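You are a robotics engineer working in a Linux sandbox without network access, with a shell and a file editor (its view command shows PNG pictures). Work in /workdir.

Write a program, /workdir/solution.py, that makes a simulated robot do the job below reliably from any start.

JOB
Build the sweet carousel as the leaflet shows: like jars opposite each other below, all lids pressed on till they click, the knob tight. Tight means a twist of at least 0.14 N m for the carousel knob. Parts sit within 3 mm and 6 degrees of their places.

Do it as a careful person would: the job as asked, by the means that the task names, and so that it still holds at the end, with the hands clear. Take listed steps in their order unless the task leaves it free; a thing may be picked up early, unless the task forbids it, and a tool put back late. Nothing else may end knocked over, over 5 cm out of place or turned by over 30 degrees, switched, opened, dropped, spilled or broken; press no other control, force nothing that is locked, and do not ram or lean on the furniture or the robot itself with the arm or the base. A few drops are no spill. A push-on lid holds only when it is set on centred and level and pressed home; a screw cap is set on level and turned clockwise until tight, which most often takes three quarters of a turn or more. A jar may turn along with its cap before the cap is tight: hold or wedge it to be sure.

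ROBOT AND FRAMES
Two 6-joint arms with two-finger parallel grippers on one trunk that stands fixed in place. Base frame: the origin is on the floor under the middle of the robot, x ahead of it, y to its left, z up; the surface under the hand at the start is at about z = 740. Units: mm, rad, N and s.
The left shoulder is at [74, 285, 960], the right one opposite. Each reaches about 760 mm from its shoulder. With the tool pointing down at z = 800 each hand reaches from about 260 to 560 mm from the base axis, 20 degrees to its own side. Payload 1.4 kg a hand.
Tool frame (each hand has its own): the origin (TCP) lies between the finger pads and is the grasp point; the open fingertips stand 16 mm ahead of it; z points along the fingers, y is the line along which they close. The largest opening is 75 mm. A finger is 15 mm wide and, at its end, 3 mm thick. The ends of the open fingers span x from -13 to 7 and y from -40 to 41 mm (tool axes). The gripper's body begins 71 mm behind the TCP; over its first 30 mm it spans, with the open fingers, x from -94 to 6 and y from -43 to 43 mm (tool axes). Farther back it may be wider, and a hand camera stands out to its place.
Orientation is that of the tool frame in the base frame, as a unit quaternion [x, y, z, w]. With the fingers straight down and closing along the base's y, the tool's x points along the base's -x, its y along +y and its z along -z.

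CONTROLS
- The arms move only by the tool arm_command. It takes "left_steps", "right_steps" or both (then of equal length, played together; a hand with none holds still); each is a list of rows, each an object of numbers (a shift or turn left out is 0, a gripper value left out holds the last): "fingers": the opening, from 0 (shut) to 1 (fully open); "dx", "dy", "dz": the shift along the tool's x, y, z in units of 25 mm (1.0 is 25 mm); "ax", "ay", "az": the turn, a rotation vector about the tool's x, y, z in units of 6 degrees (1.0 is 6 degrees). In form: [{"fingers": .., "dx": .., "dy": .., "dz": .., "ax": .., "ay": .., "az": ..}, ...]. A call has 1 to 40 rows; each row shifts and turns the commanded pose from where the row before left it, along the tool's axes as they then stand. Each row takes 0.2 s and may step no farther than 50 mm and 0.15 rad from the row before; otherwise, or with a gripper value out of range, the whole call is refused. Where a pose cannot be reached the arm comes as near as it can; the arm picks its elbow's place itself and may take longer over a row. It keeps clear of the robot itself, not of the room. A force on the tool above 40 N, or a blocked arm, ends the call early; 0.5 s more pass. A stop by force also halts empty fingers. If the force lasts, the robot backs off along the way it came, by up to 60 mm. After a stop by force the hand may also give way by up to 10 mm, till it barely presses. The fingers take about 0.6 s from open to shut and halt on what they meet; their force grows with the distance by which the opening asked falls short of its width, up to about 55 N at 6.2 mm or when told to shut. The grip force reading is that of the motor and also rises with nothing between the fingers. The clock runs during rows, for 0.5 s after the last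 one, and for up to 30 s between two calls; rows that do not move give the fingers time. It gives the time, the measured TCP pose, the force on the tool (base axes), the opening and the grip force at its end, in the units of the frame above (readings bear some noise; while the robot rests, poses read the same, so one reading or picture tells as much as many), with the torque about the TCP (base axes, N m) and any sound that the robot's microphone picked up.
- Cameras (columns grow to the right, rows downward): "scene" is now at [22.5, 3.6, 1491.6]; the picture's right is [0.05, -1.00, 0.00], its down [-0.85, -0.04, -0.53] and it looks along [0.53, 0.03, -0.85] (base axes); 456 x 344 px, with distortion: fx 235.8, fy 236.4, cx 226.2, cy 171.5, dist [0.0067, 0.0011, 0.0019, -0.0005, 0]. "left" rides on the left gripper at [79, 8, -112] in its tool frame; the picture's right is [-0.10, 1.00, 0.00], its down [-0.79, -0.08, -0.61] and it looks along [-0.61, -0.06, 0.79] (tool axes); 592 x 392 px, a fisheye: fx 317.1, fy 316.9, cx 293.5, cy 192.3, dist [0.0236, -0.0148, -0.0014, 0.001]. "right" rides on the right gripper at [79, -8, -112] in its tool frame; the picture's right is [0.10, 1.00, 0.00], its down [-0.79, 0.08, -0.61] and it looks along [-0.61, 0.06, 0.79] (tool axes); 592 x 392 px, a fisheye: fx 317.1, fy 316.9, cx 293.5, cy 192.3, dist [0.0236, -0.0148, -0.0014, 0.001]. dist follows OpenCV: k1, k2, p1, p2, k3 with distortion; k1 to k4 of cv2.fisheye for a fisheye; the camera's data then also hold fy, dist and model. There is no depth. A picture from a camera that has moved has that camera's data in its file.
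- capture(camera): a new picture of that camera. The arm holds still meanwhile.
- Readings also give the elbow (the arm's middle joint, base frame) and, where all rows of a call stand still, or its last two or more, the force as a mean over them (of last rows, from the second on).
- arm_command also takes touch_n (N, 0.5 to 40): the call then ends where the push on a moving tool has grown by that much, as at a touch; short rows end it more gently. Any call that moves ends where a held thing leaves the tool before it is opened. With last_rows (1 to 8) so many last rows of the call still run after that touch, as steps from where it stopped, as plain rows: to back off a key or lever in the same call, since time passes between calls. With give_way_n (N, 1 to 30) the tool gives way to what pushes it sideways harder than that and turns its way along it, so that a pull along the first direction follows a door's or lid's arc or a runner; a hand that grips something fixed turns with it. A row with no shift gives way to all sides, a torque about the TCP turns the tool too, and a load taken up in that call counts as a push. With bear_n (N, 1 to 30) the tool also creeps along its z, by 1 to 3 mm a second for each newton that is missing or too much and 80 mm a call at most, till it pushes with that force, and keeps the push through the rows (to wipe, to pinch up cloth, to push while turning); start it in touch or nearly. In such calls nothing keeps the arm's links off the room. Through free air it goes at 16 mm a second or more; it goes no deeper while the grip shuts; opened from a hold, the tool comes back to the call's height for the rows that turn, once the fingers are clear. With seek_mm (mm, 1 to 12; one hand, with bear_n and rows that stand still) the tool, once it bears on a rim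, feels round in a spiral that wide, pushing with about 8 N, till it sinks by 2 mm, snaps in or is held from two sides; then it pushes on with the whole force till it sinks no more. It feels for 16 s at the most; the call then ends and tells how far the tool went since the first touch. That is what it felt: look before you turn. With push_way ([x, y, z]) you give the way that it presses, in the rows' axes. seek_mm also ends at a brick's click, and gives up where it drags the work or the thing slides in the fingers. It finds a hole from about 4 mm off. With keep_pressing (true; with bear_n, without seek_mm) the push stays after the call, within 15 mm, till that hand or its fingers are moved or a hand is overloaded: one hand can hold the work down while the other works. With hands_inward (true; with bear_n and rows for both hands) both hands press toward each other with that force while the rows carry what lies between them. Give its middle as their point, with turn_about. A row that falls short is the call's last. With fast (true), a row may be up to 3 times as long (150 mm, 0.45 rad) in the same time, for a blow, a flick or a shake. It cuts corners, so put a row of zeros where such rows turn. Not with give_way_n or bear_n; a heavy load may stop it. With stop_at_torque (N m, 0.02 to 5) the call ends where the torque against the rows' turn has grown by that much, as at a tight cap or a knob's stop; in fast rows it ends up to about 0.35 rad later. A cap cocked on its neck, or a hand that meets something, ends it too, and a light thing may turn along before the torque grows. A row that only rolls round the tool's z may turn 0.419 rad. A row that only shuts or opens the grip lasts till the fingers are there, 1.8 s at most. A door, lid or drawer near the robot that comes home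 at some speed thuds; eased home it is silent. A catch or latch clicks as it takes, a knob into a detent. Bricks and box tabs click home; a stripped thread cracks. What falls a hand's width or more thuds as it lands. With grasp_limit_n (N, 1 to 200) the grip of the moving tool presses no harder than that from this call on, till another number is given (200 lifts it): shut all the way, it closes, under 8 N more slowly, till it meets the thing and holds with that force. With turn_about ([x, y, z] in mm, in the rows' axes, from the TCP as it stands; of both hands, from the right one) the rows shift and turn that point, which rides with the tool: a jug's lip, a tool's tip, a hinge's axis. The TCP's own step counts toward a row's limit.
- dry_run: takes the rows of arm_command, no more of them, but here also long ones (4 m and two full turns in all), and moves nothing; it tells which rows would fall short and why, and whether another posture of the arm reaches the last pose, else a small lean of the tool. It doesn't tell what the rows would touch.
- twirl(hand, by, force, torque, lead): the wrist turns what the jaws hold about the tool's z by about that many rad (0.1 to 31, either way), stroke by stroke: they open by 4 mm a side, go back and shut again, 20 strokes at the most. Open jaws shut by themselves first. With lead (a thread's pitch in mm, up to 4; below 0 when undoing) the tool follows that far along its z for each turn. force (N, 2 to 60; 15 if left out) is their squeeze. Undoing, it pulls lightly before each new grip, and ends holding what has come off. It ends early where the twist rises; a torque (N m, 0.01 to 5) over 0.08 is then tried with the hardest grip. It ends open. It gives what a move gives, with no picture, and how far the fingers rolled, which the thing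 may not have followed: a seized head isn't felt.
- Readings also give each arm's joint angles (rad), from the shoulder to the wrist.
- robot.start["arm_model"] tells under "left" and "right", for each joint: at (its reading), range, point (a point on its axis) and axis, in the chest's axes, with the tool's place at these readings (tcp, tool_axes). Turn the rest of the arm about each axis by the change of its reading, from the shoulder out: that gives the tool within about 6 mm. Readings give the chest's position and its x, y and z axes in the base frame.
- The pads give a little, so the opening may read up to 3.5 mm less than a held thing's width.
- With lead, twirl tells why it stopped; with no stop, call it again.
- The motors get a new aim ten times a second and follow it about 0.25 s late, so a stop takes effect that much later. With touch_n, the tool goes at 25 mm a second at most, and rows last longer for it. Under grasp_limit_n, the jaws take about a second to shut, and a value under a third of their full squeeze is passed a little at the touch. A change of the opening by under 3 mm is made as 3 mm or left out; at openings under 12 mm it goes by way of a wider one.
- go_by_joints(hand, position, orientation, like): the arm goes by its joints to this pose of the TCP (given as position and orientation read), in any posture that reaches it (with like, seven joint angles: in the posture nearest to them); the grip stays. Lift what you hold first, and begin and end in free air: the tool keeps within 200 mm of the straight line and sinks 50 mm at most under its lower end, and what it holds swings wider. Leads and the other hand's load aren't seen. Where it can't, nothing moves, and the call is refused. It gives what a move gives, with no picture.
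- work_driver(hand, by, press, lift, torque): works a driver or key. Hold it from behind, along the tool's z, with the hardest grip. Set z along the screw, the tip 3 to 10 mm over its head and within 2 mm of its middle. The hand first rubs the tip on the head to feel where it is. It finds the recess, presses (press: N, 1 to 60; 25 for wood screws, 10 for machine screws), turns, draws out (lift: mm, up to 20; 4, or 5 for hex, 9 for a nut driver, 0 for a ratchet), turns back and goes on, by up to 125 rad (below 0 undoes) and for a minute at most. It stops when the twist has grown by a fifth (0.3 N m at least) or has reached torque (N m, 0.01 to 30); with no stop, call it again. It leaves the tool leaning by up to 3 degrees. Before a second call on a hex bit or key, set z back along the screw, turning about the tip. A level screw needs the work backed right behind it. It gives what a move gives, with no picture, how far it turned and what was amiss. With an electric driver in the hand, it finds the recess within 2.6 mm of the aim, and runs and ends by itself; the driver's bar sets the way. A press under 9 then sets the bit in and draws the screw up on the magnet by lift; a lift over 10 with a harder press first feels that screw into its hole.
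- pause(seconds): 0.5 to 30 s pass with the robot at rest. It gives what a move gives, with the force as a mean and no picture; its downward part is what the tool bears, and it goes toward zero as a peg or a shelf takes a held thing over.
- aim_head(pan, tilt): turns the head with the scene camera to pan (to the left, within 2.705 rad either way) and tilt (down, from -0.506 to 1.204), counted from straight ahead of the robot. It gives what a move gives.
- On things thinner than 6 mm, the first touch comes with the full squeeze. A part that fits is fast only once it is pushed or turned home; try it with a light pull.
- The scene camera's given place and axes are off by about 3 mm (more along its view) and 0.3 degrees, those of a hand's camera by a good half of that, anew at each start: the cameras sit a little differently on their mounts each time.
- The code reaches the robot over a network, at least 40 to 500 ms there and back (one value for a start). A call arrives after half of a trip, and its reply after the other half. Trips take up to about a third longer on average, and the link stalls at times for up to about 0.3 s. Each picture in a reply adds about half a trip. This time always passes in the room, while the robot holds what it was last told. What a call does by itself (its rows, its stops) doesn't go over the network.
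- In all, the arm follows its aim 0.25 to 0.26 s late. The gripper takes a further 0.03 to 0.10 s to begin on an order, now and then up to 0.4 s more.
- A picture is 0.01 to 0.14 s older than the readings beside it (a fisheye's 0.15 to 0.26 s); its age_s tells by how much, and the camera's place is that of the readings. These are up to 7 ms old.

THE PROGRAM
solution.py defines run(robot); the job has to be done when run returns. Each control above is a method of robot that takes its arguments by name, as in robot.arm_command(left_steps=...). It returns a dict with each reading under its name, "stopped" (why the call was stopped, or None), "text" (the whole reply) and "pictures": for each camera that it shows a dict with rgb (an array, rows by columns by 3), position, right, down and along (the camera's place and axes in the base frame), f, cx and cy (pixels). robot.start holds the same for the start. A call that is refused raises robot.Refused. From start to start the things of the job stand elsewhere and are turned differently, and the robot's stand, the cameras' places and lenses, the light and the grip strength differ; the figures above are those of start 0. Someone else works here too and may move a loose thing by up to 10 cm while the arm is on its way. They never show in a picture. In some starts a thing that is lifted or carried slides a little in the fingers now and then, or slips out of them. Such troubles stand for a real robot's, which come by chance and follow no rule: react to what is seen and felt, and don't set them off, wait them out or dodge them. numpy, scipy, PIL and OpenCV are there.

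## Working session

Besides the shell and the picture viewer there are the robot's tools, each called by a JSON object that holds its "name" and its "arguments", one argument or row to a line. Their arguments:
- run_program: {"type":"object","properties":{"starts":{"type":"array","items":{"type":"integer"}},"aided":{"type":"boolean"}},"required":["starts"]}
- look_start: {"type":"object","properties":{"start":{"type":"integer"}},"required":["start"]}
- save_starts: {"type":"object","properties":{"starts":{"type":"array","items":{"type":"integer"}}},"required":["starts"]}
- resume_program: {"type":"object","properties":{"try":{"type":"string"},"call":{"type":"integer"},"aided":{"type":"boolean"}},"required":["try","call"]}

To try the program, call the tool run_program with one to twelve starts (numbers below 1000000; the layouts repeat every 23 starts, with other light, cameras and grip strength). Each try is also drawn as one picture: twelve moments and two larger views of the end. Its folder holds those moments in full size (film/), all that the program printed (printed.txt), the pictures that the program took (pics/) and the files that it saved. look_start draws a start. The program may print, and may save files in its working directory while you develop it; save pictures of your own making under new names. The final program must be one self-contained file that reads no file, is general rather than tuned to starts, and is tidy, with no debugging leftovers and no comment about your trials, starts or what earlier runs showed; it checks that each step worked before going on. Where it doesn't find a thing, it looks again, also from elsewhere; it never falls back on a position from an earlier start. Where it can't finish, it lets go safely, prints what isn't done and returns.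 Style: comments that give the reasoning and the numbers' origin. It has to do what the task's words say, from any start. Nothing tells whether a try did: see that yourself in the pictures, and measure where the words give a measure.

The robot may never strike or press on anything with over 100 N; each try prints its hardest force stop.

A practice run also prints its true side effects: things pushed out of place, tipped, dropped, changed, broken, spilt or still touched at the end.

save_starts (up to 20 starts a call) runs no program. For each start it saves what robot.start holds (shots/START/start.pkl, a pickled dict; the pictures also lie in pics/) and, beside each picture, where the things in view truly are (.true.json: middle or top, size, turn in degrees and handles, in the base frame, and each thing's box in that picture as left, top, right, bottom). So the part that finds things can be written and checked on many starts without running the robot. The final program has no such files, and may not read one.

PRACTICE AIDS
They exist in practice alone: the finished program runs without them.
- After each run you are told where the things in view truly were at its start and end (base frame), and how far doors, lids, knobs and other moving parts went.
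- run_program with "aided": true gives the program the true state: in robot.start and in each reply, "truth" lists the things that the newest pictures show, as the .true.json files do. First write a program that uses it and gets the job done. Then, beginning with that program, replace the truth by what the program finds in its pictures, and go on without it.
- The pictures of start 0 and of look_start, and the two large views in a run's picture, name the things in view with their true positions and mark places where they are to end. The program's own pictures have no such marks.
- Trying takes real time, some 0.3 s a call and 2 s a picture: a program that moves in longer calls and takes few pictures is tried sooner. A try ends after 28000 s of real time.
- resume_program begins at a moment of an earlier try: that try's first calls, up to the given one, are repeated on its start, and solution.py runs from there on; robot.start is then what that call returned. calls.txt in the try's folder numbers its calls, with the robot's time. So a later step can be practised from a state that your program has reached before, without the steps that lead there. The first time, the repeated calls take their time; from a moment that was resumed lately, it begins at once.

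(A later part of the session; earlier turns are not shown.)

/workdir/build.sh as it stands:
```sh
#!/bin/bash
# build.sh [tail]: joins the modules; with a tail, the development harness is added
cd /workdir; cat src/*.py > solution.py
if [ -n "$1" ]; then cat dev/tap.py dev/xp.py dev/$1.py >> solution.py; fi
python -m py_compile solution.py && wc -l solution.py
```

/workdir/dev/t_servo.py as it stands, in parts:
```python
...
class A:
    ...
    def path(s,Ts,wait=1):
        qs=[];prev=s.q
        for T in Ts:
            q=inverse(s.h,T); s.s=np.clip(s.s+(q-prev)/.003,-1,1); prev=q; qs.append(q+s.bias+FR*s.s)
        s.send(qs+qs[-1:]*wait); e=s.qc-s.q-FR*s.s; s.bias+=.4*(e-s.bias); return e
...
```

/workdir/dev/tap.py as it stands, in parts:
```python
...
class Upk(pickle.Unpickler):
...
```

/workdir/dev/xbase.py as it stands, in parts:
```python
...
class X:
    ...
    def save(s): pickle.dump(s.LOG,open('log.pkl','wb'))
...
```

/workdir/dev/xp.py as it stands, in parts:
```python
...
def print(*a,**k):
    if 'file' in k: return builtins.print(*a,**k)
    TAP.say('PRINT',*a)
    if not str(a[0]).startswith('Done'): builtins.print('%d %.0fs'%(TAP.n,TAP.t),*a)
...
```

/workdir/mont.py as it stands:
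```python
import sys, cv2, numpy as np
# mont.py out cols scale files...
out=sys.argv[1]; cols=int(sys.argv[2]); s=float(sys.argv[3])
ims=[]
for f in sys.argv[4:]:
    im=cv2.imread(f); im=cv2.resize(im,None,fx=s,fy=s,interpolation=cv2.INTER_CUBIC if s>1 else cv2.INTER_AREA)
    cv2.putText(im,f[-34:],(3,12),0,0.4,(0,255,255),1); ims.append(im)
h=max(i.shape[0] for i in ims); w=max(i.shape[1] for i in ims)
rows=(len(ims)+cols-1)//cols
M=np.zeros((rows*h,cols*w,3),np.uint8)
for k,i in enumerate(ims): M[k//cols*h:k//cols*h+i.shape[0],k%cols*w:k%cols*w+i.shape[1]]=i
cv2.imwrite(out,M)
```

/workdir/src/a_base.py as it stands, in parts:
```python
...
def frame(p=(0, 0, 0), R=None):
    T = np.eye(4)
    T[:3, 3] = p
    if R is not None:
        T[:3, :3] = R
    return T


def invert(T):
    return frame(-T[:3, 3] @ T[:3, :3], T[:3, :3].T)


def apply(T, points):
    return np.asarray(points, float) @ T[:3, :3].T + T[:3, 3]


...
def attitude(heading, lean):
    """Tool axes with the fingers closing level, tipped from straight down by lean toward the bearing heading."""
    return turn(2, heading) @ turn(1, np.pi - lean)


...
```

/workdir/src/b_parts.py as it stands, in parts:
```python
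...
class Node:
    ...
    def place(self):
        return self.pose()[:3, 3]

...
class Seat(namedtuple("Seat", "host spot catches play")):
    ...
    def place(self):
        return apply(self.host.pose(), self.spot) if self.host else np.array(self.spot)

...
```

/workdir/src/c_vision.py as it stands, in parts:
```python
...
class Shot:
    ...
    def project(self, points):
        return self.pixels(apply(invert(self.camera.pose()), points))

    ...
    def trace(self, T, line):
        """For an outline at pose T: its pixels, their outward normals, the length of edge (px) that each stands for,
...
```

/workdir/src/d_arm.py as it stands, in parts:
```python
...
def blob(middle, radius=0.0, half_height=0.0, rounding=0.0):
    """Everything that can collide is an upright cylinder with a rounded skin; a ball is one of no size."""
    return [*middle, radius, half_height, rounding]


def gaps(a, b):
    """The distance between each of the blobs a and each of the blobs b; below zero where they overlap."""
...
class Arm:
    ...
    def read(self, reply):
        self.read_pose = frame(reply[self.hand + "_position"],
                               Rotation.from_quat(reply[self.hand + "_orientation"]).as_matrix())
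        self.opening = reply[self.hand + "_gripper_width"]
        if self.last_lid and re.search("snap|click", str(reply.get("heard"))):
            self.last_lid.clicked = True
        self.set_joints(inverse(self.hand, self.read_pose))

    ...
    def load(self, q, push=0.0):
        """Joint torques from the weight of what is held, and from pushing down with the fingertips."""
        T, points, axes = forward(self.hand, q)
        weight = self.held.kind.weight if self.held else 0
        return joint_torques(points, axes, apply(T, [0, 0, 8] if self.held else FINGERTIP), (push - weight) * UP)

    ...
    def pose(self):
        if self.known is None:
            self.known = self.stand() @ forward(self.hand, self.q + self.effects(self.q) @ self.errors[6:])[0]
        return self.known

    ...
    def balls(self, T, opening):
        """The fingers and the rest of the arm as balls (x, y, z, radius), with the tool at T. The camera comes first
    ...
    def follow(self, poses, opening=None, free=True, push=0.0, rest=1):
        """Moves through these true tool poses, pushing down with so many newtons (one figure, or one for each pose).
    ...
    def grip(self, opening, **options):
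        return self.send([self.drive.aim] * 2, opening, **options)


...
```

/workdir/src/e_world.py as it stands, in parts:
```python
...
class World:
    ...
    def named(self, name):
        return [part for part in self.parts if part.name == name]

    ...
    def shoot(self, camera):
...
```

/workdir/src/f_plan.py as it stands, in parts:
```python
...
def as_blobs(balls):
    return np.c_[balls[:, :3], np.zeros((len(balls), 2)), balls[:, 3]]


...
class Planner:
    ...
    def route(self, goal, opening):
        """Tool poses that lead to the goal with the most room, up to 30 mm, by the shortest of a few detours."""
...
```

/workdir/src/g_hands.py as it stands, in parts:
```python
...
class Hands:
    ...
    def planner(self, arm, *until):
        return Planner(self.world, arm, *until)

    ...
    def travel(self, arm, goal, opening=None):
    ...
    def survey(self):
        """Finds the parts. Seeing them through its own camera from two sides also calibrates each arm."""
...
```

```bash
cd /workdir && for s in 3 10 13 0; do echo == $s; grep -E "press |push|PRINT|snap|heard" runs/030_start$s/trace.txt | sed 's/  */ /g; s/\[ /[/g' | cut -c1-130 | awk '/Done the large jars/{f=1} f' | head -42; done
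```

```text
== 3
[140 317s] PRINT Done the large jars
[163 369s] press left 25 wl1[462 144 848]
[167 376s] push 6 [-2.6 0.3 -3.7] [-0.4 -0.3 5.9]
[168 378s] push 18 [-3.1 -0.7 -3.1] [-4.3 1.9 18.8]
[169 380s] push 23 [-5.3 -0.2 -5.4] [-3.5 1.8 18.8]
[170 382s] push 27 [-6.1 0.4 -7.2] [-4.5 2.5 21.8]
[171 384s] push 0 [-0.1 -2.1 1. ] [-1.2 0.9 0.4]
[173 385s] PRINT Trying again, as the white lid did not click at 27 N.
[173 385s] press left 25 wl1[461 142 848]
[177 392s] push 6 [-4.6 2.5 -4.9] [-1.7 2.5 5.7]
[178 394s] push 18 [-2.8 -0.4 -3.3] [-1.6 1.5 18.8]
[179 395s] push 23 [-3.8 0.3 -4.5] [-1.7 1.2 19.1]
[180 397s] push 27 [-6.8 0.8 -6.8] [-2.3 2.6 21.2]
[181 399s] push 0 [2.4 0.1 2.1] [-0.2 1.2 -0.9]
[183 401s] PRINT Trying again, as the white lid did not click at 27 N.
[219 477s] press left 25 wl2[461 141 848]
[223 485s] push 6 [-4.8 2.3 -4.7] [-0.5 0.5 4.3]
[224 487s] push 18 [-3.4 0.1 -3.7] [-0.2 0.7 18.8]
[225 489s] push 23 [-4.7 0.1 -4.5] [-1. 1.8 19.2]
[226 491s] push 27 [-7.6 0.9 -6.9] [-2. 1.5 21.4]
[227 492s] push 0 [2. -1.8 3.5] [2.8 0. 0.4]
[229 494s] PRINT Trying again, as the white lid did not click at 27 N.
[229 494s] press left 25 wl2[460 140 848]
[233 500s] push 6 [-5. 2.5 -5.1] [-0.5 1.4 5.5]
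[234 502s] TEXT heard: snap
[234 502s] push 18 [-3.3 1.7 -4.7] [0.5 0.1 20.4]
[235 504s] push 0 [1.8 -0.8 1.5] [1.9 1.2 1. ]
[277 612s] push 0 [-8.1 4.6 -2.3] [-2.7 -1.4 0.2]
[280 614s] press left 25 wl0[458 135 847]
[285 636s] push 6 [-3.9 0.4 -4.6] [1.7 -0.6 8. ]
[286 638s] TEXT heard: snap
[286 638s] push 18 [-4.2 0.8 -4.9] [-1.2 1.4 17.5]
[287 639s] push 0 [2.2 -1.5 2.2] [2.7 -1.8 0.2]
[296 667s] push 0 [-5.8 3. -1.9] [-2.9 -0.9 1. ]
[299 670s] press left 25 wl3[456 132 847]
[304 689s] push 6 [-4.1 0.9 -4. ] [-1.1 1.9 5.1]
[305 690s] TEXT heard: snap
[305 690s] push 18 [-4.5 0.2 -5.4] [-0.4 0.9 17.5]
[306 692s] push 0 [2.6 -1.2 2. ] [-2.4 1.1 -2.1]
[315 720s] push 0 [-7.8 4.3 -1. ] [-3.6 -0.8 0.8]
[318 723s] press left 25 wl1[458 134 847]
[323 741s] push 6 [-3.4 2.1 -4.6] [0.5 -0.3 6.2]
== 10
[144 314s] PRINT Done the large jars
[163 354s] press right 25 wl3[415 18 848]
[167 362s] push 6 [-1.9 -2.8 -3.8] [-1.8 -0.5 5.5]
[168 364s] TEXT heard: snap
[168 364s] push 18 [-2. -1.4 -3.8] [-3. -2.8 19.7]
[169 365s] push 0 [1.2 2.1 1.7] [-1.8 -1.1 -1.2]
[205 445s] press left 25 wl0[437 107 848]
[209 454s] push 6 [-3.8 3. -5.1] [-1.6 1.1 5.5]
[210 456s] TEXT heard: snap
[210 456s] push 18 [-2.4 3.4 -4.4] [-0.2 1. 18.5]
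[211 457s] push 0 [2.5 -2. 2.5] [0.1 -0.2 -0.5]
[220 491s] push 0 [-2.6 -3.1 0.4] [-1.6 -4. 1.4]
[223 494s] press left 25 wl1[422 95 848]
[228 515s] push 6 [-2.8 2. -4.4] [0.4 0.4 5. ]
[229 517s] push 18 [-1.8 1.7 -3.1] [-2.6 2.2 19.3]
[230 519s] push 23 [-2.8 2. -4. ] [-3.4 3.3 19.6]
[231 520s] push 28 [-4.8 3.8 -7.2] [-2.6 0.2 22.4]
[232 522s] push 29 [-5.7 4.7 -9.1] [-1.9 0.7 22.4]
[233 524s] push 0 [1.6 -2.3 2.5] [0.7 0.1 -2.1]
[235 526s] PRINT Trying again, as the white lid did not click at 29 N.
[235 526s] press left 25 wl1[423 95 848]
[239 533s] push 6 [-4.1 2.3 -5. ] [-0.4 1.5 4.7]
[240 535s] push 18 [-2.3 2. -3.2] [-3.4 1.4 18. ]
[241 537s] push 23 [-2.7 3. -3.7] [-4.8 2.9 20.5]
[242 538s] push 28 [-5.1 4.2 -7.2] [-2.4 1.8 21.8]
[243 540s] push 30 [-5.8 5.2 -10. ] [-3.6 2.1 22.5]
[244 542s] push 0 [2.2 -2.5 3.6] [3.3 -0.4 -0.9]
[246 544s] PRINT Trying again, as the white lid did not click at 30 N.
[259 563s] press left 25 wl1[423 94 848]
[263 571s] push 6 [-4.3 3.5 -4.9] [-1.6 1.1 3.9]
[264 573s] TEXT heard: snap
[264 573s] push 18 [-2.2 2.6 -4.4] [-1.4 0.4 16.4]
[265 575s] push 0 [-0.9 -0.3 -1.1] [-0.5 0.6 -0.9]
[290 628s] press right 25 wl2[425 3 847]
[294 636s] push 6 [-2.7 -1.1 -3. ] [-1.1 -2. 6.3]
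[295 638s] TEXT heard: snap
[295 638s] push 18 [-2.3 -2.2 -4.4] [-1.5 -0.6 19.1]
[296 640s] push 0 [1.7 1.6 1.2] [0.9 1.3 -0.2]
[298 641s] PRINT Done the white lids
[319 677s] PRINT Done the sleeve
[343 724s] PRINT Done the small tier
[433 1054s] PRINT Done the knob
== 13
[152 361s] PRINT Done the large jars
[170 405s] press left 25 wl1[440 240 848]
[174 412s] push 6 [-3.7 0.9 -4.9] [-2.4 0.4 6.1]
[175 414s] push 18 [-3.1 0.1 -2.9] [-3.2 0.7 18. ]
[176 416s] push 23 [-4.3 -0.7 -4.1] [-6.7 2.6 19.5]
[177 418s] push 28 [-7. -0. -7.] [-3.1 1.1 22.2]
[178 420s] push 30 [-8. -0.1 -9. ] [-2.2 1.9 22.6]
[179 421s] TEXT heard: snap
[179 421s] push 0 [3.1 -1.3 3.6] [1.1 0.2 0.7]
[227 530s] push 0 [-4.8 -6. -0.9] [-1.8 -0.8 0.9]
[230 533s] press left 25 wl3[443 246 847]
[234 544s] push 6 [-2.9 0. -2.6] [-1. 0.3 7.5]
[235 546s] push 18 [-3.5 -0.3 -3.5] [-3.3 0.6 17.6]
[236 548s] push 23 [-5.2 -1.3 -4.8] [-4.8 2.3 20.6]
[237 550s] push 28 [-7.6 -1.1 -7.6] [-3.5 1.5 21.1]
[238 551s] push 29 [-8.7 -1.4 -9.9] [-1.6 2. 22.3]
[239 553s] push 0 [3.2 -0.4 3.4] [-1.8 1. -1.3]
[241 555s] PRINT Trying again, as the white lid did not click at 29 N.
[241 555s] press left 25 wl3[443 244 848]
[245 561s] push 6 [-3.3 -0.5 -3.2] [-0.7 0.3 5.6]
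[246 563s] push 18 [-2.3 -0.8 -2.4] [-3.1 1.5 18.4]
[247 565s] push 23 [-3.4 -1.4 -3.4] [-3.7 0.5 21.3]
[248 566s] push 28 [-7.3 -1.3 -7.5] [-2.8 1.4 21.4]
[249 568s] push 30 [-8.6 -1. -10. ] [-2.4 2.5 22.6]
[250 570s] TEXT heard: snap
[250 570s] push 0 [2.4 -1.4 3.1] [0.2 0.1 -0.6]
[274 628s] push 0 [-0.9 -4.8 -0.8] [0.6 -1.2 -2.5]
[277 631s] press left 25 wl0[433 217 847]
[281 642s] push 6 [-3.6 0.5 -3.7] [-0.3 -0.3 5. ]
[282 644s] TEXT heard: snap
[282 644s] push 18 [-3.6 0.4 -4.8] [-0.6 0. 17.9]
[283 646s] push 0 [2.9 -0.6 1.4] [-0.2 -0.6 -1.6]
[292 674s] push 0 [0.1 -4.5 -0.5] [-2.1 -4.6 1.8]
[295 677s] press left 25 wl2[433 217 847]
[300 696s] push 6 [-4.8 1. -4.7] [-0.9 -0.2 4.3]
[301 698s] TEXT heard: snap
[301 698s] push 18 [-3. 0.1 -4.1] [0.2 -1. 18.2]
[302 699s] push 0 [3.2 -0.7 2. ] [0.8 -0.7 -1. ]
[304 701s] PRINT Done the white lids
[326 739s] PRINT Done the sleeve
[345 769s] PRINT Done the small tier
[486 1307s] PRINT Trying again, as the knob turns without getting tight.
== 0
[151 387s] PRINT Done the large jars
[167 424s] press right 25 wl1[468 -23 847]
[171 434s] push 6 [-2. -1.8 -4. ] [-0.6 0. 4.7]
[172 437s] push 18 [-3.7 -1.4 -5.2] [-2.7 -1.7 17.7]
[173 439s] push 23 [-5.7 -2.2 -7.5] [-0.5 -0.4 18.3]
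[174 441s] push 23 [-6.3 -2.7 -7.2] [-3.8 -0.2 18.2]
[175 443s] push 0 [1.5 0.8 2.5] [-1.7 -1.2 -0.7]
[176 445s] TEXT heard: snap
[195 495s] press left 25 wl0[513 58 848]
[199 505s] push 6 [-1.9 1.2 -5.1] [1.2 -0.6 6.2]
[200 508s] TEXT heard: snap
[200 508s] push 18 [-3.5 1.5 -6.5] [1.3 -1.2 18.8]
[201 510s] push 0 [1. -0.6 0.9] [3.1 -1.9 0.6]
[226 575s] push 0 [-3.9 -2.2 -0.6] [-2.9 -3.2 0.4]
[229 579s] press left 25 wl2[492 47 847]
[234 601s] push 6 [-1.2 0.7 -3.3] [-0.3 0.1 7.2]
[235 604s] push 18 [-2.7 0.2 -4.1] [-1.7 1.9 19.1]
[236 606s] push 22 [-3.4 0.6 -4.9] [-2.3 2.1 18.6]
[237 608s] push 0 [1.3 -0.9 4.6] [-3.4 3.1 -1.2]
[239 610s] PRINT Trying again, as the white lid did not click at 22 N.
[239 610s] press left 25 wl2[492 46 848]
[243 619s] push 6 [-1.7 0.6 -3.3] [-0.7 1.9 6.7]
[244 621s] push 18 [-4. 1.6 -5.5] [-2.2 0.5 18.4]
[245 623s] push 22 [-6.2 1.1 -6.4] [-3.9 3.2 20.5]
[246 625s] TEXT heard: snap
[246 625s] push 0 [0.8 0.1 1.6] [1.1 -0.4 0. ]
[266 674s] press right 25 wl3[480 -44 848]
[270 684s] push 6 [-2.9 -2.3 -5. ] [0.2 0.1 5.3]
[271 686s] TEXT heard: snap
[271 686s] push 18 [-3.9 -1.5 -5.9] [-1.3 -1.2 17.8]
[272 688s] push 0 [0.8 0.8 1.7] [1.1 1.3 0.2]
[274 690s] PRINT Done the white lids
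[297 736s] PRINT Done the sleeve
[319 787s] PRINT Done the small tier
[409 1153s] PRINT Done the knob
[450 1265s] push 0 [-2.5 -0.3 0. ] [-0.8 0. 0.4]
[469 1309s] PRINT Done the mint jars
[486 1352s] TEXT heard: snap
[488 1354s] press right 25 bl1[487 -33 940]
[492 1364s] push 6 [-0.2 -0.7 -1.8] [2.9 0.3 6.1]
[493 1366s] push 18 [-2.6 -0.8 -5.1] [-0.5 -0.7 13.4]
[494 1368s] push 0 [1.1 -1.1 2.9] [4.3 3.2 0.9]
```

```bash
cd /workdir && printf 'def run(robot):\n    pass\n' > solution.py
```

```text
(no output)
```

{"name": "resume_program", "arguments": {
  "try": "030_start10",
  "call": 229
}}

```text
start 10: the program ran to its end; ended at 517 s after 0 calls; force stops 0; side effects: sc low lid3 is still touched; sc foot is still touched; picture: runs/034_start10/film.png
truly, at the start (base frame, mm): carousel foot middle [470.0, 50.0, 850.0], turned -90.0 degrees; nylon washer middle [315.0, 95.0, 744.0], turned 76.0 degrees; large carousel tier middle [422.0, 396.0, 755.0], turned -73.0 degrees; lemon drop jar middle [555.0, -83.0, 774.0], turned -97.0 degrees; grape drop jar middle [424.0, -413.0, 774.0], turned -140.0 degrees; lemon drop jar middle [493.0, -260.0, 774.0], turned 6.0 degrees; grape drop jar middle [455.0, -76.0, 774.0], turned -101.0 degrees; small carousel tier middle [325.0, 218.0, 770.0], turned -90.0 degrees; mint drop jar middle [431.0, -168.0, 768.0], turned 91.0 degrees; mint drop jar middle [672.0, 60.0, 768.0], turned 70.0 degrees; mint drop jar middle [563.0, -388.0, 768.0], turned -35.0 degrees; spindle sleeve middle [301.0, -12.0, 777.0], turned -123.0 degrees; large jar lid middle [222.0, 29.0, 747.0], turned 54.0 degrees; large jar lid middle [252.0, -234.0, 747.0], turned -116.0 degrees; large jar lid middle [376.0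, -324.0, 747.0], turned -178.0 degrees; large jar lid middle [282.0, -120.0, 747.0], turned -10.0 degrees
truly, at the end (base frame, mm): carousel foot middle [470.0, 50.0, 850.0], turned -90.0 degrees; large carousel tier middle [470.0, 50.0, 799.0], turned -178.0 degrees; lemon drop jar middle [516.0, 7.0, 825.0], turned 61.0 degrees; grape drop jar middle [426.0, 5.0, 821.0], turned -124.0 degrees; lemon drop jar middle [424.0, 94.0, 817.0], turned 11.0 degrees; grape drop jar middle [511.0, 97.0, 821.0], turned 66.0 degrees; small carousel tier middle [325.0, 218.0, 770.0], turned -90.0 degrees; mint drop jar middle [431.0, -168.0, 768.0], turned 91.0 degrees; mint drop jar middle [672.0, 60.0, 768.0], turned 70.0 degrees; mint drop jar middle [563.0, -388.0, 768.0], turned -35.0 degrees; spindle sleeve middle [301.0, -12.0, 777.0], turned -123.0 degrees; large jar lid middle [515.0, 9.0, 858.0], turned -12.0 degrees; large jar lid middle [252.0, -234.0, 747.0], turned -116.0 degrees; large jar lid middle [510.0, 99.0, 854.0], turned 64.0 degrees; large jar lid middle [422.0, 95.0, 851.0], turned -85.0 degrees; small jar lid middle [367.0, -106.0, 747.0], turned 32.0 degrees
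```

```bash
cd /workdir && ls runs/034_start10 runs/034_start10/film | head -30; python -c "
from PIL import Image
im=Image.open('runs/034_start10/film.png'); print(im.size)"
```

```text
runs/034_start10:
calls.txt
film
film.png
printed.txt
solution.py

runs/034_start10/film:
00_511s.png
01_511s.png
02_511s.png
03_511s.png
04_511s.png
05_511s.png
06_517s.png
07_517s.png
08_517s.png
09_517s.png
10_517s.png
11_517s.png
(1280, 1000)
```

{"name": "resume_program", "arguments": {
  "try": "030_start10",
  "call": 210
}}

```text
start 10: the program ran to its end; ended at 456 s after 0 calls; force stops 0; side effects: sc low lid0 is still touched; picture: runs/035_start10/film.png
truly, at the start (base frame, mm): carousel foot middle [470.0, 50.0, 850.0], turned -90.0 degrees; nylon washer middle [315.0, 95.0, 744.0], turned 76.0 degrees; large carousel tier middle [422.0, 396.0, 755.0], turned -73.0 degrees; lemon drop jar middle [555.0, -83.0, 774.0], turned -97.0 degrees; grape drop jar middle [424.0, -413.0, 774.0], turned -140.0 degrees; lemon drop jar middle [493.0, -260.0, 774.0], turned 6.0 degrees; grape drop jar middle [455.0, -76.0, 774.0], turned -101.0 degrees; small carousel tier middle [325.0, 218.0, 770.0], turned -90.0 degrees; mint drop jar middle [431.0, -168.0, 768.0], turned 91.0 degrees; mint drop jar middle [672.0, 60.0, 768.0], turned 70.0 degrees; mint drop jar middle [563.0, -388.0, 768.0], turned -35.0 degrees; spindle sleeve middle [301.0, -12.0, 777.0], turned -123.0 degrees; large jar lid middle [222.0, 29.0, 747.0], turned 54.0 degrees; large jar lid middle [252.0, -234.0, 747.0], turned -116.0 degrees; large jar lid middle [376.0, -324.0, 747.0], turned -178.0 degrees; large jar lid middle [282.0, -120.0, 747.0], turned -10.0 degrees
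truly, at the end (base frame, mm): carousel foot middle [470.0, 50.0, 850.0], turned -90.0 degrees; nylon washer middle [471.0, 50.0, 779.0], turned 158.0 degrees; large carousel tier middle [470.0, 50.0, 799.0], turned -14.0 degrees; lemon drop jar middle [437.0, 106.0, 817.0], turned -135.0 degrees; grape drop jar middle [524.0, 83.0, 822.0], turned 39.0 degrees; lemon drop jar middle [503.0, -4.0, 825.0], turned 89.0 degrees; grape drop jar middle [416.0, 18.0, 820.0], turned -131.0 degrees; small carousel tier middle [325.0, 218.0, 770.0], turned -90.0 degrees; mint drop jar middle [431.0, -168.0, 768.0], turned 91.0 degrees; mint drop jar middle [672.0, 60.0, 768.0], turned 70.0 degrees; mint drop jar middle [563.0, -388.0, 768.0], turned -35.0 degrees; spindle sleeve middle [301.0, -12.0, 777.0], turned -123.0 degrees; large jar lid middle [435.0, 108.0, 850.0], turned 151.0 degrees; large jar lid middle [252.0, -234.0, 747.0], turned -116.0 degrees; large jar lid middle [414.0, 20.0, 853.0], turned -132.0 degrees; large jar lid middle [502.0, -2.0, 860.0], turned -7.0 degrees
```

```bash
cd /workdir && python -c "
from PIL import Image
im=Image.open('runs/034_start10/film.png'); w,h=im.size
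im.crop((0,h-480,w,h)).save('v/a.png')"
```

```text
(no output)
```

View /workdir/v/a.png

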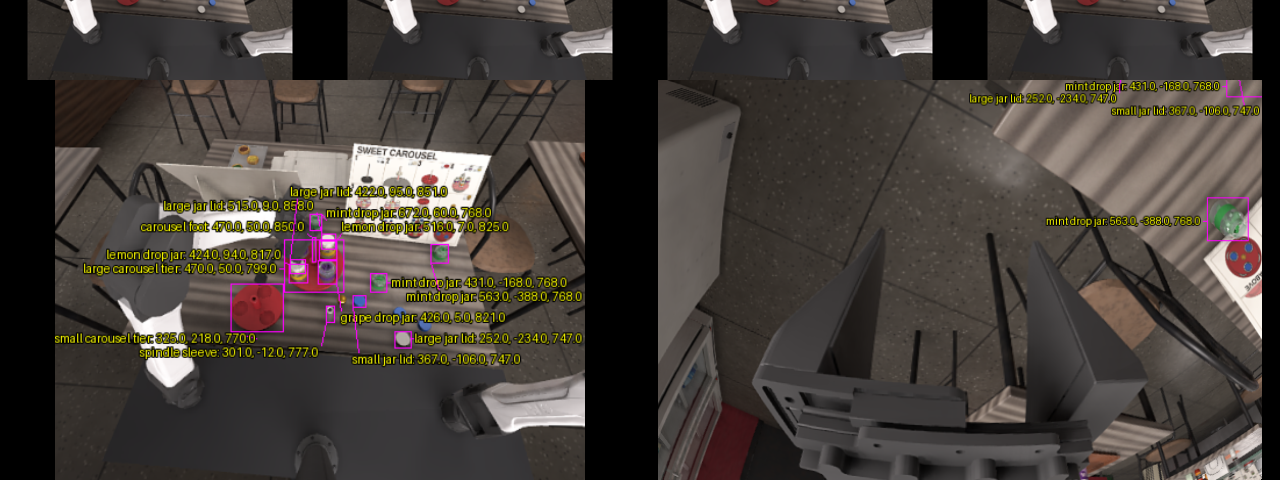

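```bash
cd /workdir && ./build.sh t8 >/dev/null && cat > /tmp/pg.py <<'E'
import re,sys,glob
src=open('/workdir/solution.py').read()
exec(src)
class D: pass
TAP=D()
for run in sorted(glob.glob('/workdir/runs/030_start*'))+sorted(glob.glob('/workdir/runs/028_start*')):
    if not os.path.exists(run+'/ck_3.pkl'): continue
    try: n,job=Upk(open(run+'/ck_3.pkl','rb')).load()
    except Exception as e: continue
    L=pickle.load(open(run+'/log.pkl','rb'))
    foot=job.world.named('foot')[0].pose(); top=apply(foot,[0,0,221])
    txt=open(run+'/trace.txt').read()
    for m in re.finditer(r'press (\w+) (\d+) (wl\d)\[(.*?)\][\s\S]*?\[(\d+) \d+s\]\s+push 18',txt):
        h,lean,c=m[1],m[2],int(m[5]); arm=job.world.arms[h]; r=L[c][2]
        arm.held=None
        arm.read(r); T=arm.pose(); f,b=arm.balls(T,14)
        sp=np.array([blob(top-50*UP,4,50)])
        rel=apply(invert(T),top)
        builtins.print(run[-11:],h[0],lean,'true lean %.1f'%(np.arccos(-T[2,2])/DEG),'gap f %.0f b %.0f'%(gaps(as_blobs(f),sp).min(),gaps(as_blobs(b),sp).min()),'stud in tool',rel.round(),'click' if r.get('heard') else '-')
E
python /tmp/pg.py | sort -k1,1 | cut -c1-110
```

```text
/030_start0 l 25 true lean 22.7 gap f 24 b 3 stud in tool [-83. -47. -66.] click
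/030_start0 l 25 true lean 23.9 gap f 25 b 7 stud in tool [-93. -20. -56.] -
/030_start0 l 25 true lean 24.0 gap f 27 b 7 stud in tool [-96. -20. -56.] -
/030_start0 r 25 true lean 22.3 gap f 33 b 8 stud in tool [-102.    8.  -59.] click
/030_start0 r 25 true lean 22.9 gap f 30 b 7 stud in tool [-99. -20. -57.] -
/030_start2 l 25 true lean 23.3 gap f 27 b 4 stud in tool [-93. -34. -58.] click
/030_start2 l 25 true lean 23.9 gap f 26 b 10 stud in tool [-93. -22. -53.] -
/030_start2 r 25 true lean 23.5 gap f 34 b 10 stud in tool [-103.  -10.  -55.] click
/030_start2 r 25 true lean 23.5 gap f 34 b 11 stud in tool [-101.    5.  -55.] click
/030_start3 l 25 true lean 22.8 gap f 31 b 10 stud in tool [-100.  -23.  -55.] -
/030_start3 l 25 true lean 22.8 gap f 35 b 11 stud in tool [-102.   -4.  -56.] click
/030_start3 l 25 true lean 22.9 gap f 31 b 7 stud in tool [-100.  -13.  -56.] -
/030_start3 l 25 true lean 23.0 gap f 32 b 10 stud in tool [-100.  -20.  -55.] -
/030_start3 l 25 true lean 23.0 gap f 33 b 9 stud in tool [-102.   -8.  -56.] click
/030_start3 l 25 true lean 23.3 gap f 34 b 10 stud in tool [-103.  -19.  -56.] click
/030_start3 l 25 true lean 23.4 gap f 29 b 10 stud in tool [-97. -22. -55.] -
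/030_start8 l 15 true lean 13.0 gap f 36 b 22 stud in tool [-48.  69. -83.] click
/030_start8 l 25 true lean 22.7 gap f 26 b 4 stud in tool [-94. -31. -60.] click
/030_start8 l 25 true lean 22.9 gap f 32 b 10 stud in tool [-100.  -20.  -55.] -
/030_start8 r 25 true lean 23.0 gap f 33 b 9 stud in tool [-101.    4.  -57.] -
/030_start9 l 25 true lean 23.0 gap f 34 b 10 stud in tool [-101.    5.  -55.] click
/030_start9 l 25 true lean 23.3 gap f 31 b 8 stud in tool [-99.  13. -54.] -
/030_start9 l 25 true lean 24.1 gap f 25 b 10 stud in tool [-93. -22. -53.] -
/030_start9 l 25 true lean 24.5 gap f 24 b 10 stud in tool [-91. -22. -53.] -
030_start10 l 25 true lean 22.8 gap f 31 b 7 stud in tool [-100.  -16.  -56.] click
030_start10 l 25 true lean 23.1 gap f 31 b 7 stud in tool [-99. -12. -55.] -
030_start10 l 25 true lean 23.2 gap f 27 b 2 stud in tool [-93. -35. -59.] click
030_start10 l 25 true lean 23.5 gap f 29 b 7 stud in tool [-97. -14. -55.] -
030_start10 r 25 true lean 23.1 gap f 33 b 9 stud in tool [-101.    9.  -55.] click
030_start10 r 25 true lean 23.5 gap f 31 b 9 stud in tool [-99.  -8. -54.] click
030_start11 l 30 true lean 27.8 gap f 38 b 19 stud in tool [-104.    9.  -45.] -
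030_start11 l 30 true lean 27.9 gap f 39 b 20 stud in tool [-105.  -16.  -45.] click
030_start11 l 30 true lean 27.9 gap f 43 b 22 stud in tool [-108.    7.  -44.] click
030_start11 l 30 true lean 28.2 gap f 41 b 21 stud in tool [-106.   -7.  -45.] click
030_start12 l 25 true lean 22.9 gap f 35 b 13 stud in tool [-101.    0.  -55.] click
030_start12 l 25 true lean 23.2 gap f 32 b 8 stud in tool [-100.   11.  -55.] click
030_start12 l 25 true lean 23.2 gap f 33 b 10 stud in tool [-99.   4. -55.] click
030_start12 l 25 true lean 24.1 gap f 25 b 11 stud in tool [-92. -23. -53.] -
030_start13 l 25 true lean 22.9 gap f 33 b 9 stud in tool [-100.    8.  -55.] click
030_start13 l 25 true lean 22.9 gap f 33 b 9 stud in tool [-100.    9.  -55.] click
030_start13 l 25 true lean 23.4 gap f 30 b 9 stud in tool [-98. -20. -54.] -
030_start13 l 25 true lean 23.8 gap f 26 b 9 stud in tool [-94. -19. -53.] -
030_start13 l 25 true lean 23.9 gap f 27 b 11 stud in tool [-94. -25. -53.] -
030_start14 l 25 true lean 23.0 gap f 28 b 3 stud in tool [-93. -37. -59.] click
030_start14 l 25 true lean 24.3 gap f 27 b 11 stud in tool [-94. -25. -54.] -
030_start14 r 25 true lean 22.9 gap f 34 b 10 stud in tool [-101.   -5.  -56.] click
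030_start14 r 25 true lean 23.3 gap f 31 b 8 stud in tool [-99. -12. -55.] -
030_start15 l 25 true lean 23.0 gap f 33 b 9 stud in tool [-101.    6.  -57.] click
030_start15 l 25 true lean 23.1 gap f 30 b 2 stud in tool [-93.  42. -60.] click
030_start15 l 25 true lean 23.5 gap f 32 b 8 stud in tool [-100.    7.  -57.] click
030_start15 l 25 true lean 23.9 gap f 24 b 2 stud in tool [-91. -35. -60.] clickTraceback (most recent call last):
  File "/tmp/pg.py", line 16, in <module>
    arm.read(r); T=arm.pose(); f,b=arm.balls(T,14)
    ~~~~~~~~^^^
  File "<string>", line 725, in read
AttributeError: 'Arm' object has no attribute 'last_lid'
```

```bash
cd /workdir && ls v dev | tr '\n' ' '; ls runs | head -24 | tr '\n' ' '; grep -n "push\|press" runs/030_start11/trace.txt | head -24 | cut -c1-100
```

```text
dev: an1.py an2.py an3.py an4.py an5.py an6.py an7.py ba.py ed.py kinfit.py lay.py layouts.pkl mock.py replay.py replay0.py t1.py t10.py t11.py t12.py t13.py t2.py t3.py t4.py t5.py t6.py t7.py t8.py t9.py t_servo.py tap.py vis0.py x1.py x2.py x3.py xbase.py xp.py  v: a.png b.png c.png 002_start1 004_start0 005_start0 006_start0 007_start0 008_start0 008_start7 009_start0 009_start11 009_start15 009_start2 010_start0 011_start0 012_start0 013_start0 014_start0 015_start0 016_start0 017_start0 018_start0 019_start20 020_start20 021_start1 022_start1 84:[118 310s]   push 0 [-10.1   1.3  -1.8] [-3.2 -0.9  1.3]
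104:[147 379s]   push 0 [-3.6  4.1  4.3] [-3.  -0.3  1.5]
135:[192 473s] press left 30 wl0[341 456 848]
138:[196 482s]   push 6 [-2.1 -1.  -2.7] [1.3 0.3 4.1]
140:[197 484s]   push 18 [-4.9 -1.6 -5.3] [ 0.5  0.9 16.8]
141:[198 486s]   push 0 [2.9 0.9 2.3] [-0.5 -0.1 -1.5]
172:[239 583s]   push 0 [-5.5 -5.1 -1.8] [-1.6 -3.2  0.1]
190:[263 632s] press left 30 wl1[352 439 847]
193:[267 641s]   push 6 [-3.8 -2.2 -2.5] [-1.5 -0.3  6.4]
194:[268 643s]   push 18 [-3.4 -0.7 -2.9] [-0.4 -1.  19.1]
195:[269 645s]   push 0 [1.3 0.6 1.4] [-0.9  0.6  1. ]
202:[276 663s]   push 0 [-2.6  4.4 -0.1] [ 0.9  1.9 -0.4]
207:[279 666s] press left 30 wl3[343 453 847]
210:[283 678s]   push 6 [-1.9 -1.2 -2.9] [0.4 0.9 5.9]
212:[284 680s]   push 18 [-4.4 -1.9 -5.2] [ 0.  -0.2 17.8]
213:[285 682s]   push 0 [3.4 0.7 2.9] [2.1 1.1 0.1]
220:[292 702s]   push 0 [-4.1 -3.4 -0.3] [-2.4 -2.9  1.8]
225:[295 706s] press left 30 wl2[349 439 847]
228:[299 720s]   push 6 [-4.1 -2.3 -3.2] [-0.4 -0.7  6. ]
230:[300 722s]   push 18 [-3.7 -1.8 -4.7] [ 1.  -0.1 17.4]
231:[301 724s]   push 0 [2.8 1.9 2.3] [-1.  -0.7 -0.8]
439:[721 2297s]   push 0 [-1.9 -0.7 -2.9] [-2.4  0.9 -0.5]
464:[752 2373s]   push 0 [-3.   1.4 -1. ] [-3.4  0.7  0. ]
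495:[789 2459s] press left 25 bl0[389 423 941]
```

```bash
cd /workdir && cat > dev/t14.py <<'E'
def main(robot):
    job=Job(robot); job.survey(); L,R=job.world.arms['left'],job.world.arms['right']
    job.travel(R,frame([370,-170,960],attitude(0.1,25*DEG)),14)
    for k,(p,hd,le) in enumerate([((370,10,960),-80,50),((440,-20,900),-100,70)]):
        L.follow(job.planner(L).route(frame(p,attitude(hd*DEG,le*DEG)),75),75)
        for o in (14,50):
            R.grip(o); shot=job.world.shoot('left')
            im=cv2.resize(shot.image[...,::-1].astype(np.uint8),None,fx=2,fy=2,interpolation=cv2.INTER_CUBIC)
            im=(255*(im/255.)**.6).astype(np.uint8)
            T=R.pose()
            for b in np.vstack(R.balls(T,o))[:-10]:
                u=shot.project(b[None,:3])[0]*2; r=b[3]/np.linalg.norm(b[:3]-shot.camera.place())*317*2
                if b[3]<12: cv2.circle(im,tuple(u.astype(int).tolist()),int(r),(0,255,255),1)
            u=shot.project(apply(T,[[-97,-20,-55]]))[0]*2; cv2.circle(im,tuple(u.astype(int).tolist()),4,(0,0,255),-1)
            c=(shot.project(apply(T,[[-45,0,-45]]))[0]*2).astype(int)
            cv2.imwrite(f'h{k}_{o}.png',np.pad(im,((250,250),(250,250),(0,0)))[c[1]+50:c[1]+450,c[0]+50:c[0]+450][::-1,::-1])
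E
./build.sh t14
```

```text
2203 solution.py
```

{"name": "run_program", "arguments": {
  "starts": [0],
  "aided": true
}}

```text
start 0: the program ran to its end; ended at 74 s after 24 calls; force stops 0; side effects: none; picture: runs/036_start0/film.png
truly, at the start (base frame, mm): carousel foot middle [530.0, -7.0, 850.0], turned -87.0 degrees; nylon washer middle [340.0, 21.0, 744.0], turned 62.0 degrees; large carousel tier middle [510.0, 402.0, 755.0], turned -21.0 degrees; lemon drop jar middle [576.0, 141.0, 774.0], turned -69.0 degrees; grape drop jar middle [609.0, -131.0, 774.0], turned -95.0 degrees; lemon drop jar middle [499.0, -400.0, 774.0], turned -90.0 degrees; grape drop jar middle [559.0, -501.0, 774.0], turned 8.0 degrees; small carousel tier middle [363.0, 173.0, 770.0], turned -90.0 degrees; mint drop jar middle [589.0, -389.0, 768.0], turned -18.0 degrees; mint drop jar middle [530.0, -186.0, 768.0], turned 95.0 degrees; mint drop jar middle [350.0, -338.0, 768.0], turned 18.0 degrees; spindle sleeve middle [310.0, -91.0, 777.0], turned 125.0 degrees; large jar lid middle [397.0, -143.0, 747.0], turned -179.0 degrees; large jar lid middle [512.0, -280.0, 747.0], turned -71.0 degrees; large jar lid middle [425.0, -243.0, 747.0], turned 22.0 degrees; large jar lid middle [354.0, -422.0, 747.0], turned 66.0 degrees
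truly, at the end (base frame, mm): carousel foot middle [530.0, -7.0, 850.0], turned -87.0 degrees; nylon washer middle [340.0, 21.0, 744.0], turned 62.0 degrees; large carousel tier middle [510.0, 402.0, 755.0], turned -21.0 degrees; lemon drop jar middle [576.0, 141.0, 774.0], turned -69.0 degrees; grape drop jar middle [609.0, -131.0, 774.0], turned -95.0 degrees; lemon drop jar middle [499.0, -400.0, 774.0], turned -90.0 degrees; grape drop jar middle [559.0, -501.0, 774.0], turned 8.0 degrees; small carousel tier middle [363.0, 173.0, 770.0], turned -90.0 degrees; mint drop jar middle [589.0, -389.0, 768.0], turned -18.0 degrees; mint drop jar middle [530.0, -186.0, 768.0], turned 95.0 degrees; mint drop jar middle [350.0, -338.0, 768.0], turned 18.0 degrees; spindle sleeve middle [310.0, -91.0, 777.0], turned 125.0 degrees; large jar lid middle [397.0, -143.0, 747.0], turned -179.0 degrees; large jar lid middle [512.0, -280.0, 747.0], turned -71.0 degrees; large jar lid middle [425.0, -243.0, 747.0], turned 22.0 degrees; large jar lid middle [354.0, -422.0, 747.0], turned 66.0 degrees
```

```bash
cd /workdir && python mont.py v/a.png 2 1 runs/036_start0/h0_14.png runs/036_start0/h0_50.png runs/036_start0/h1_14.png runs/036_start0/h1_50.png
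```

```text
(no output)
```

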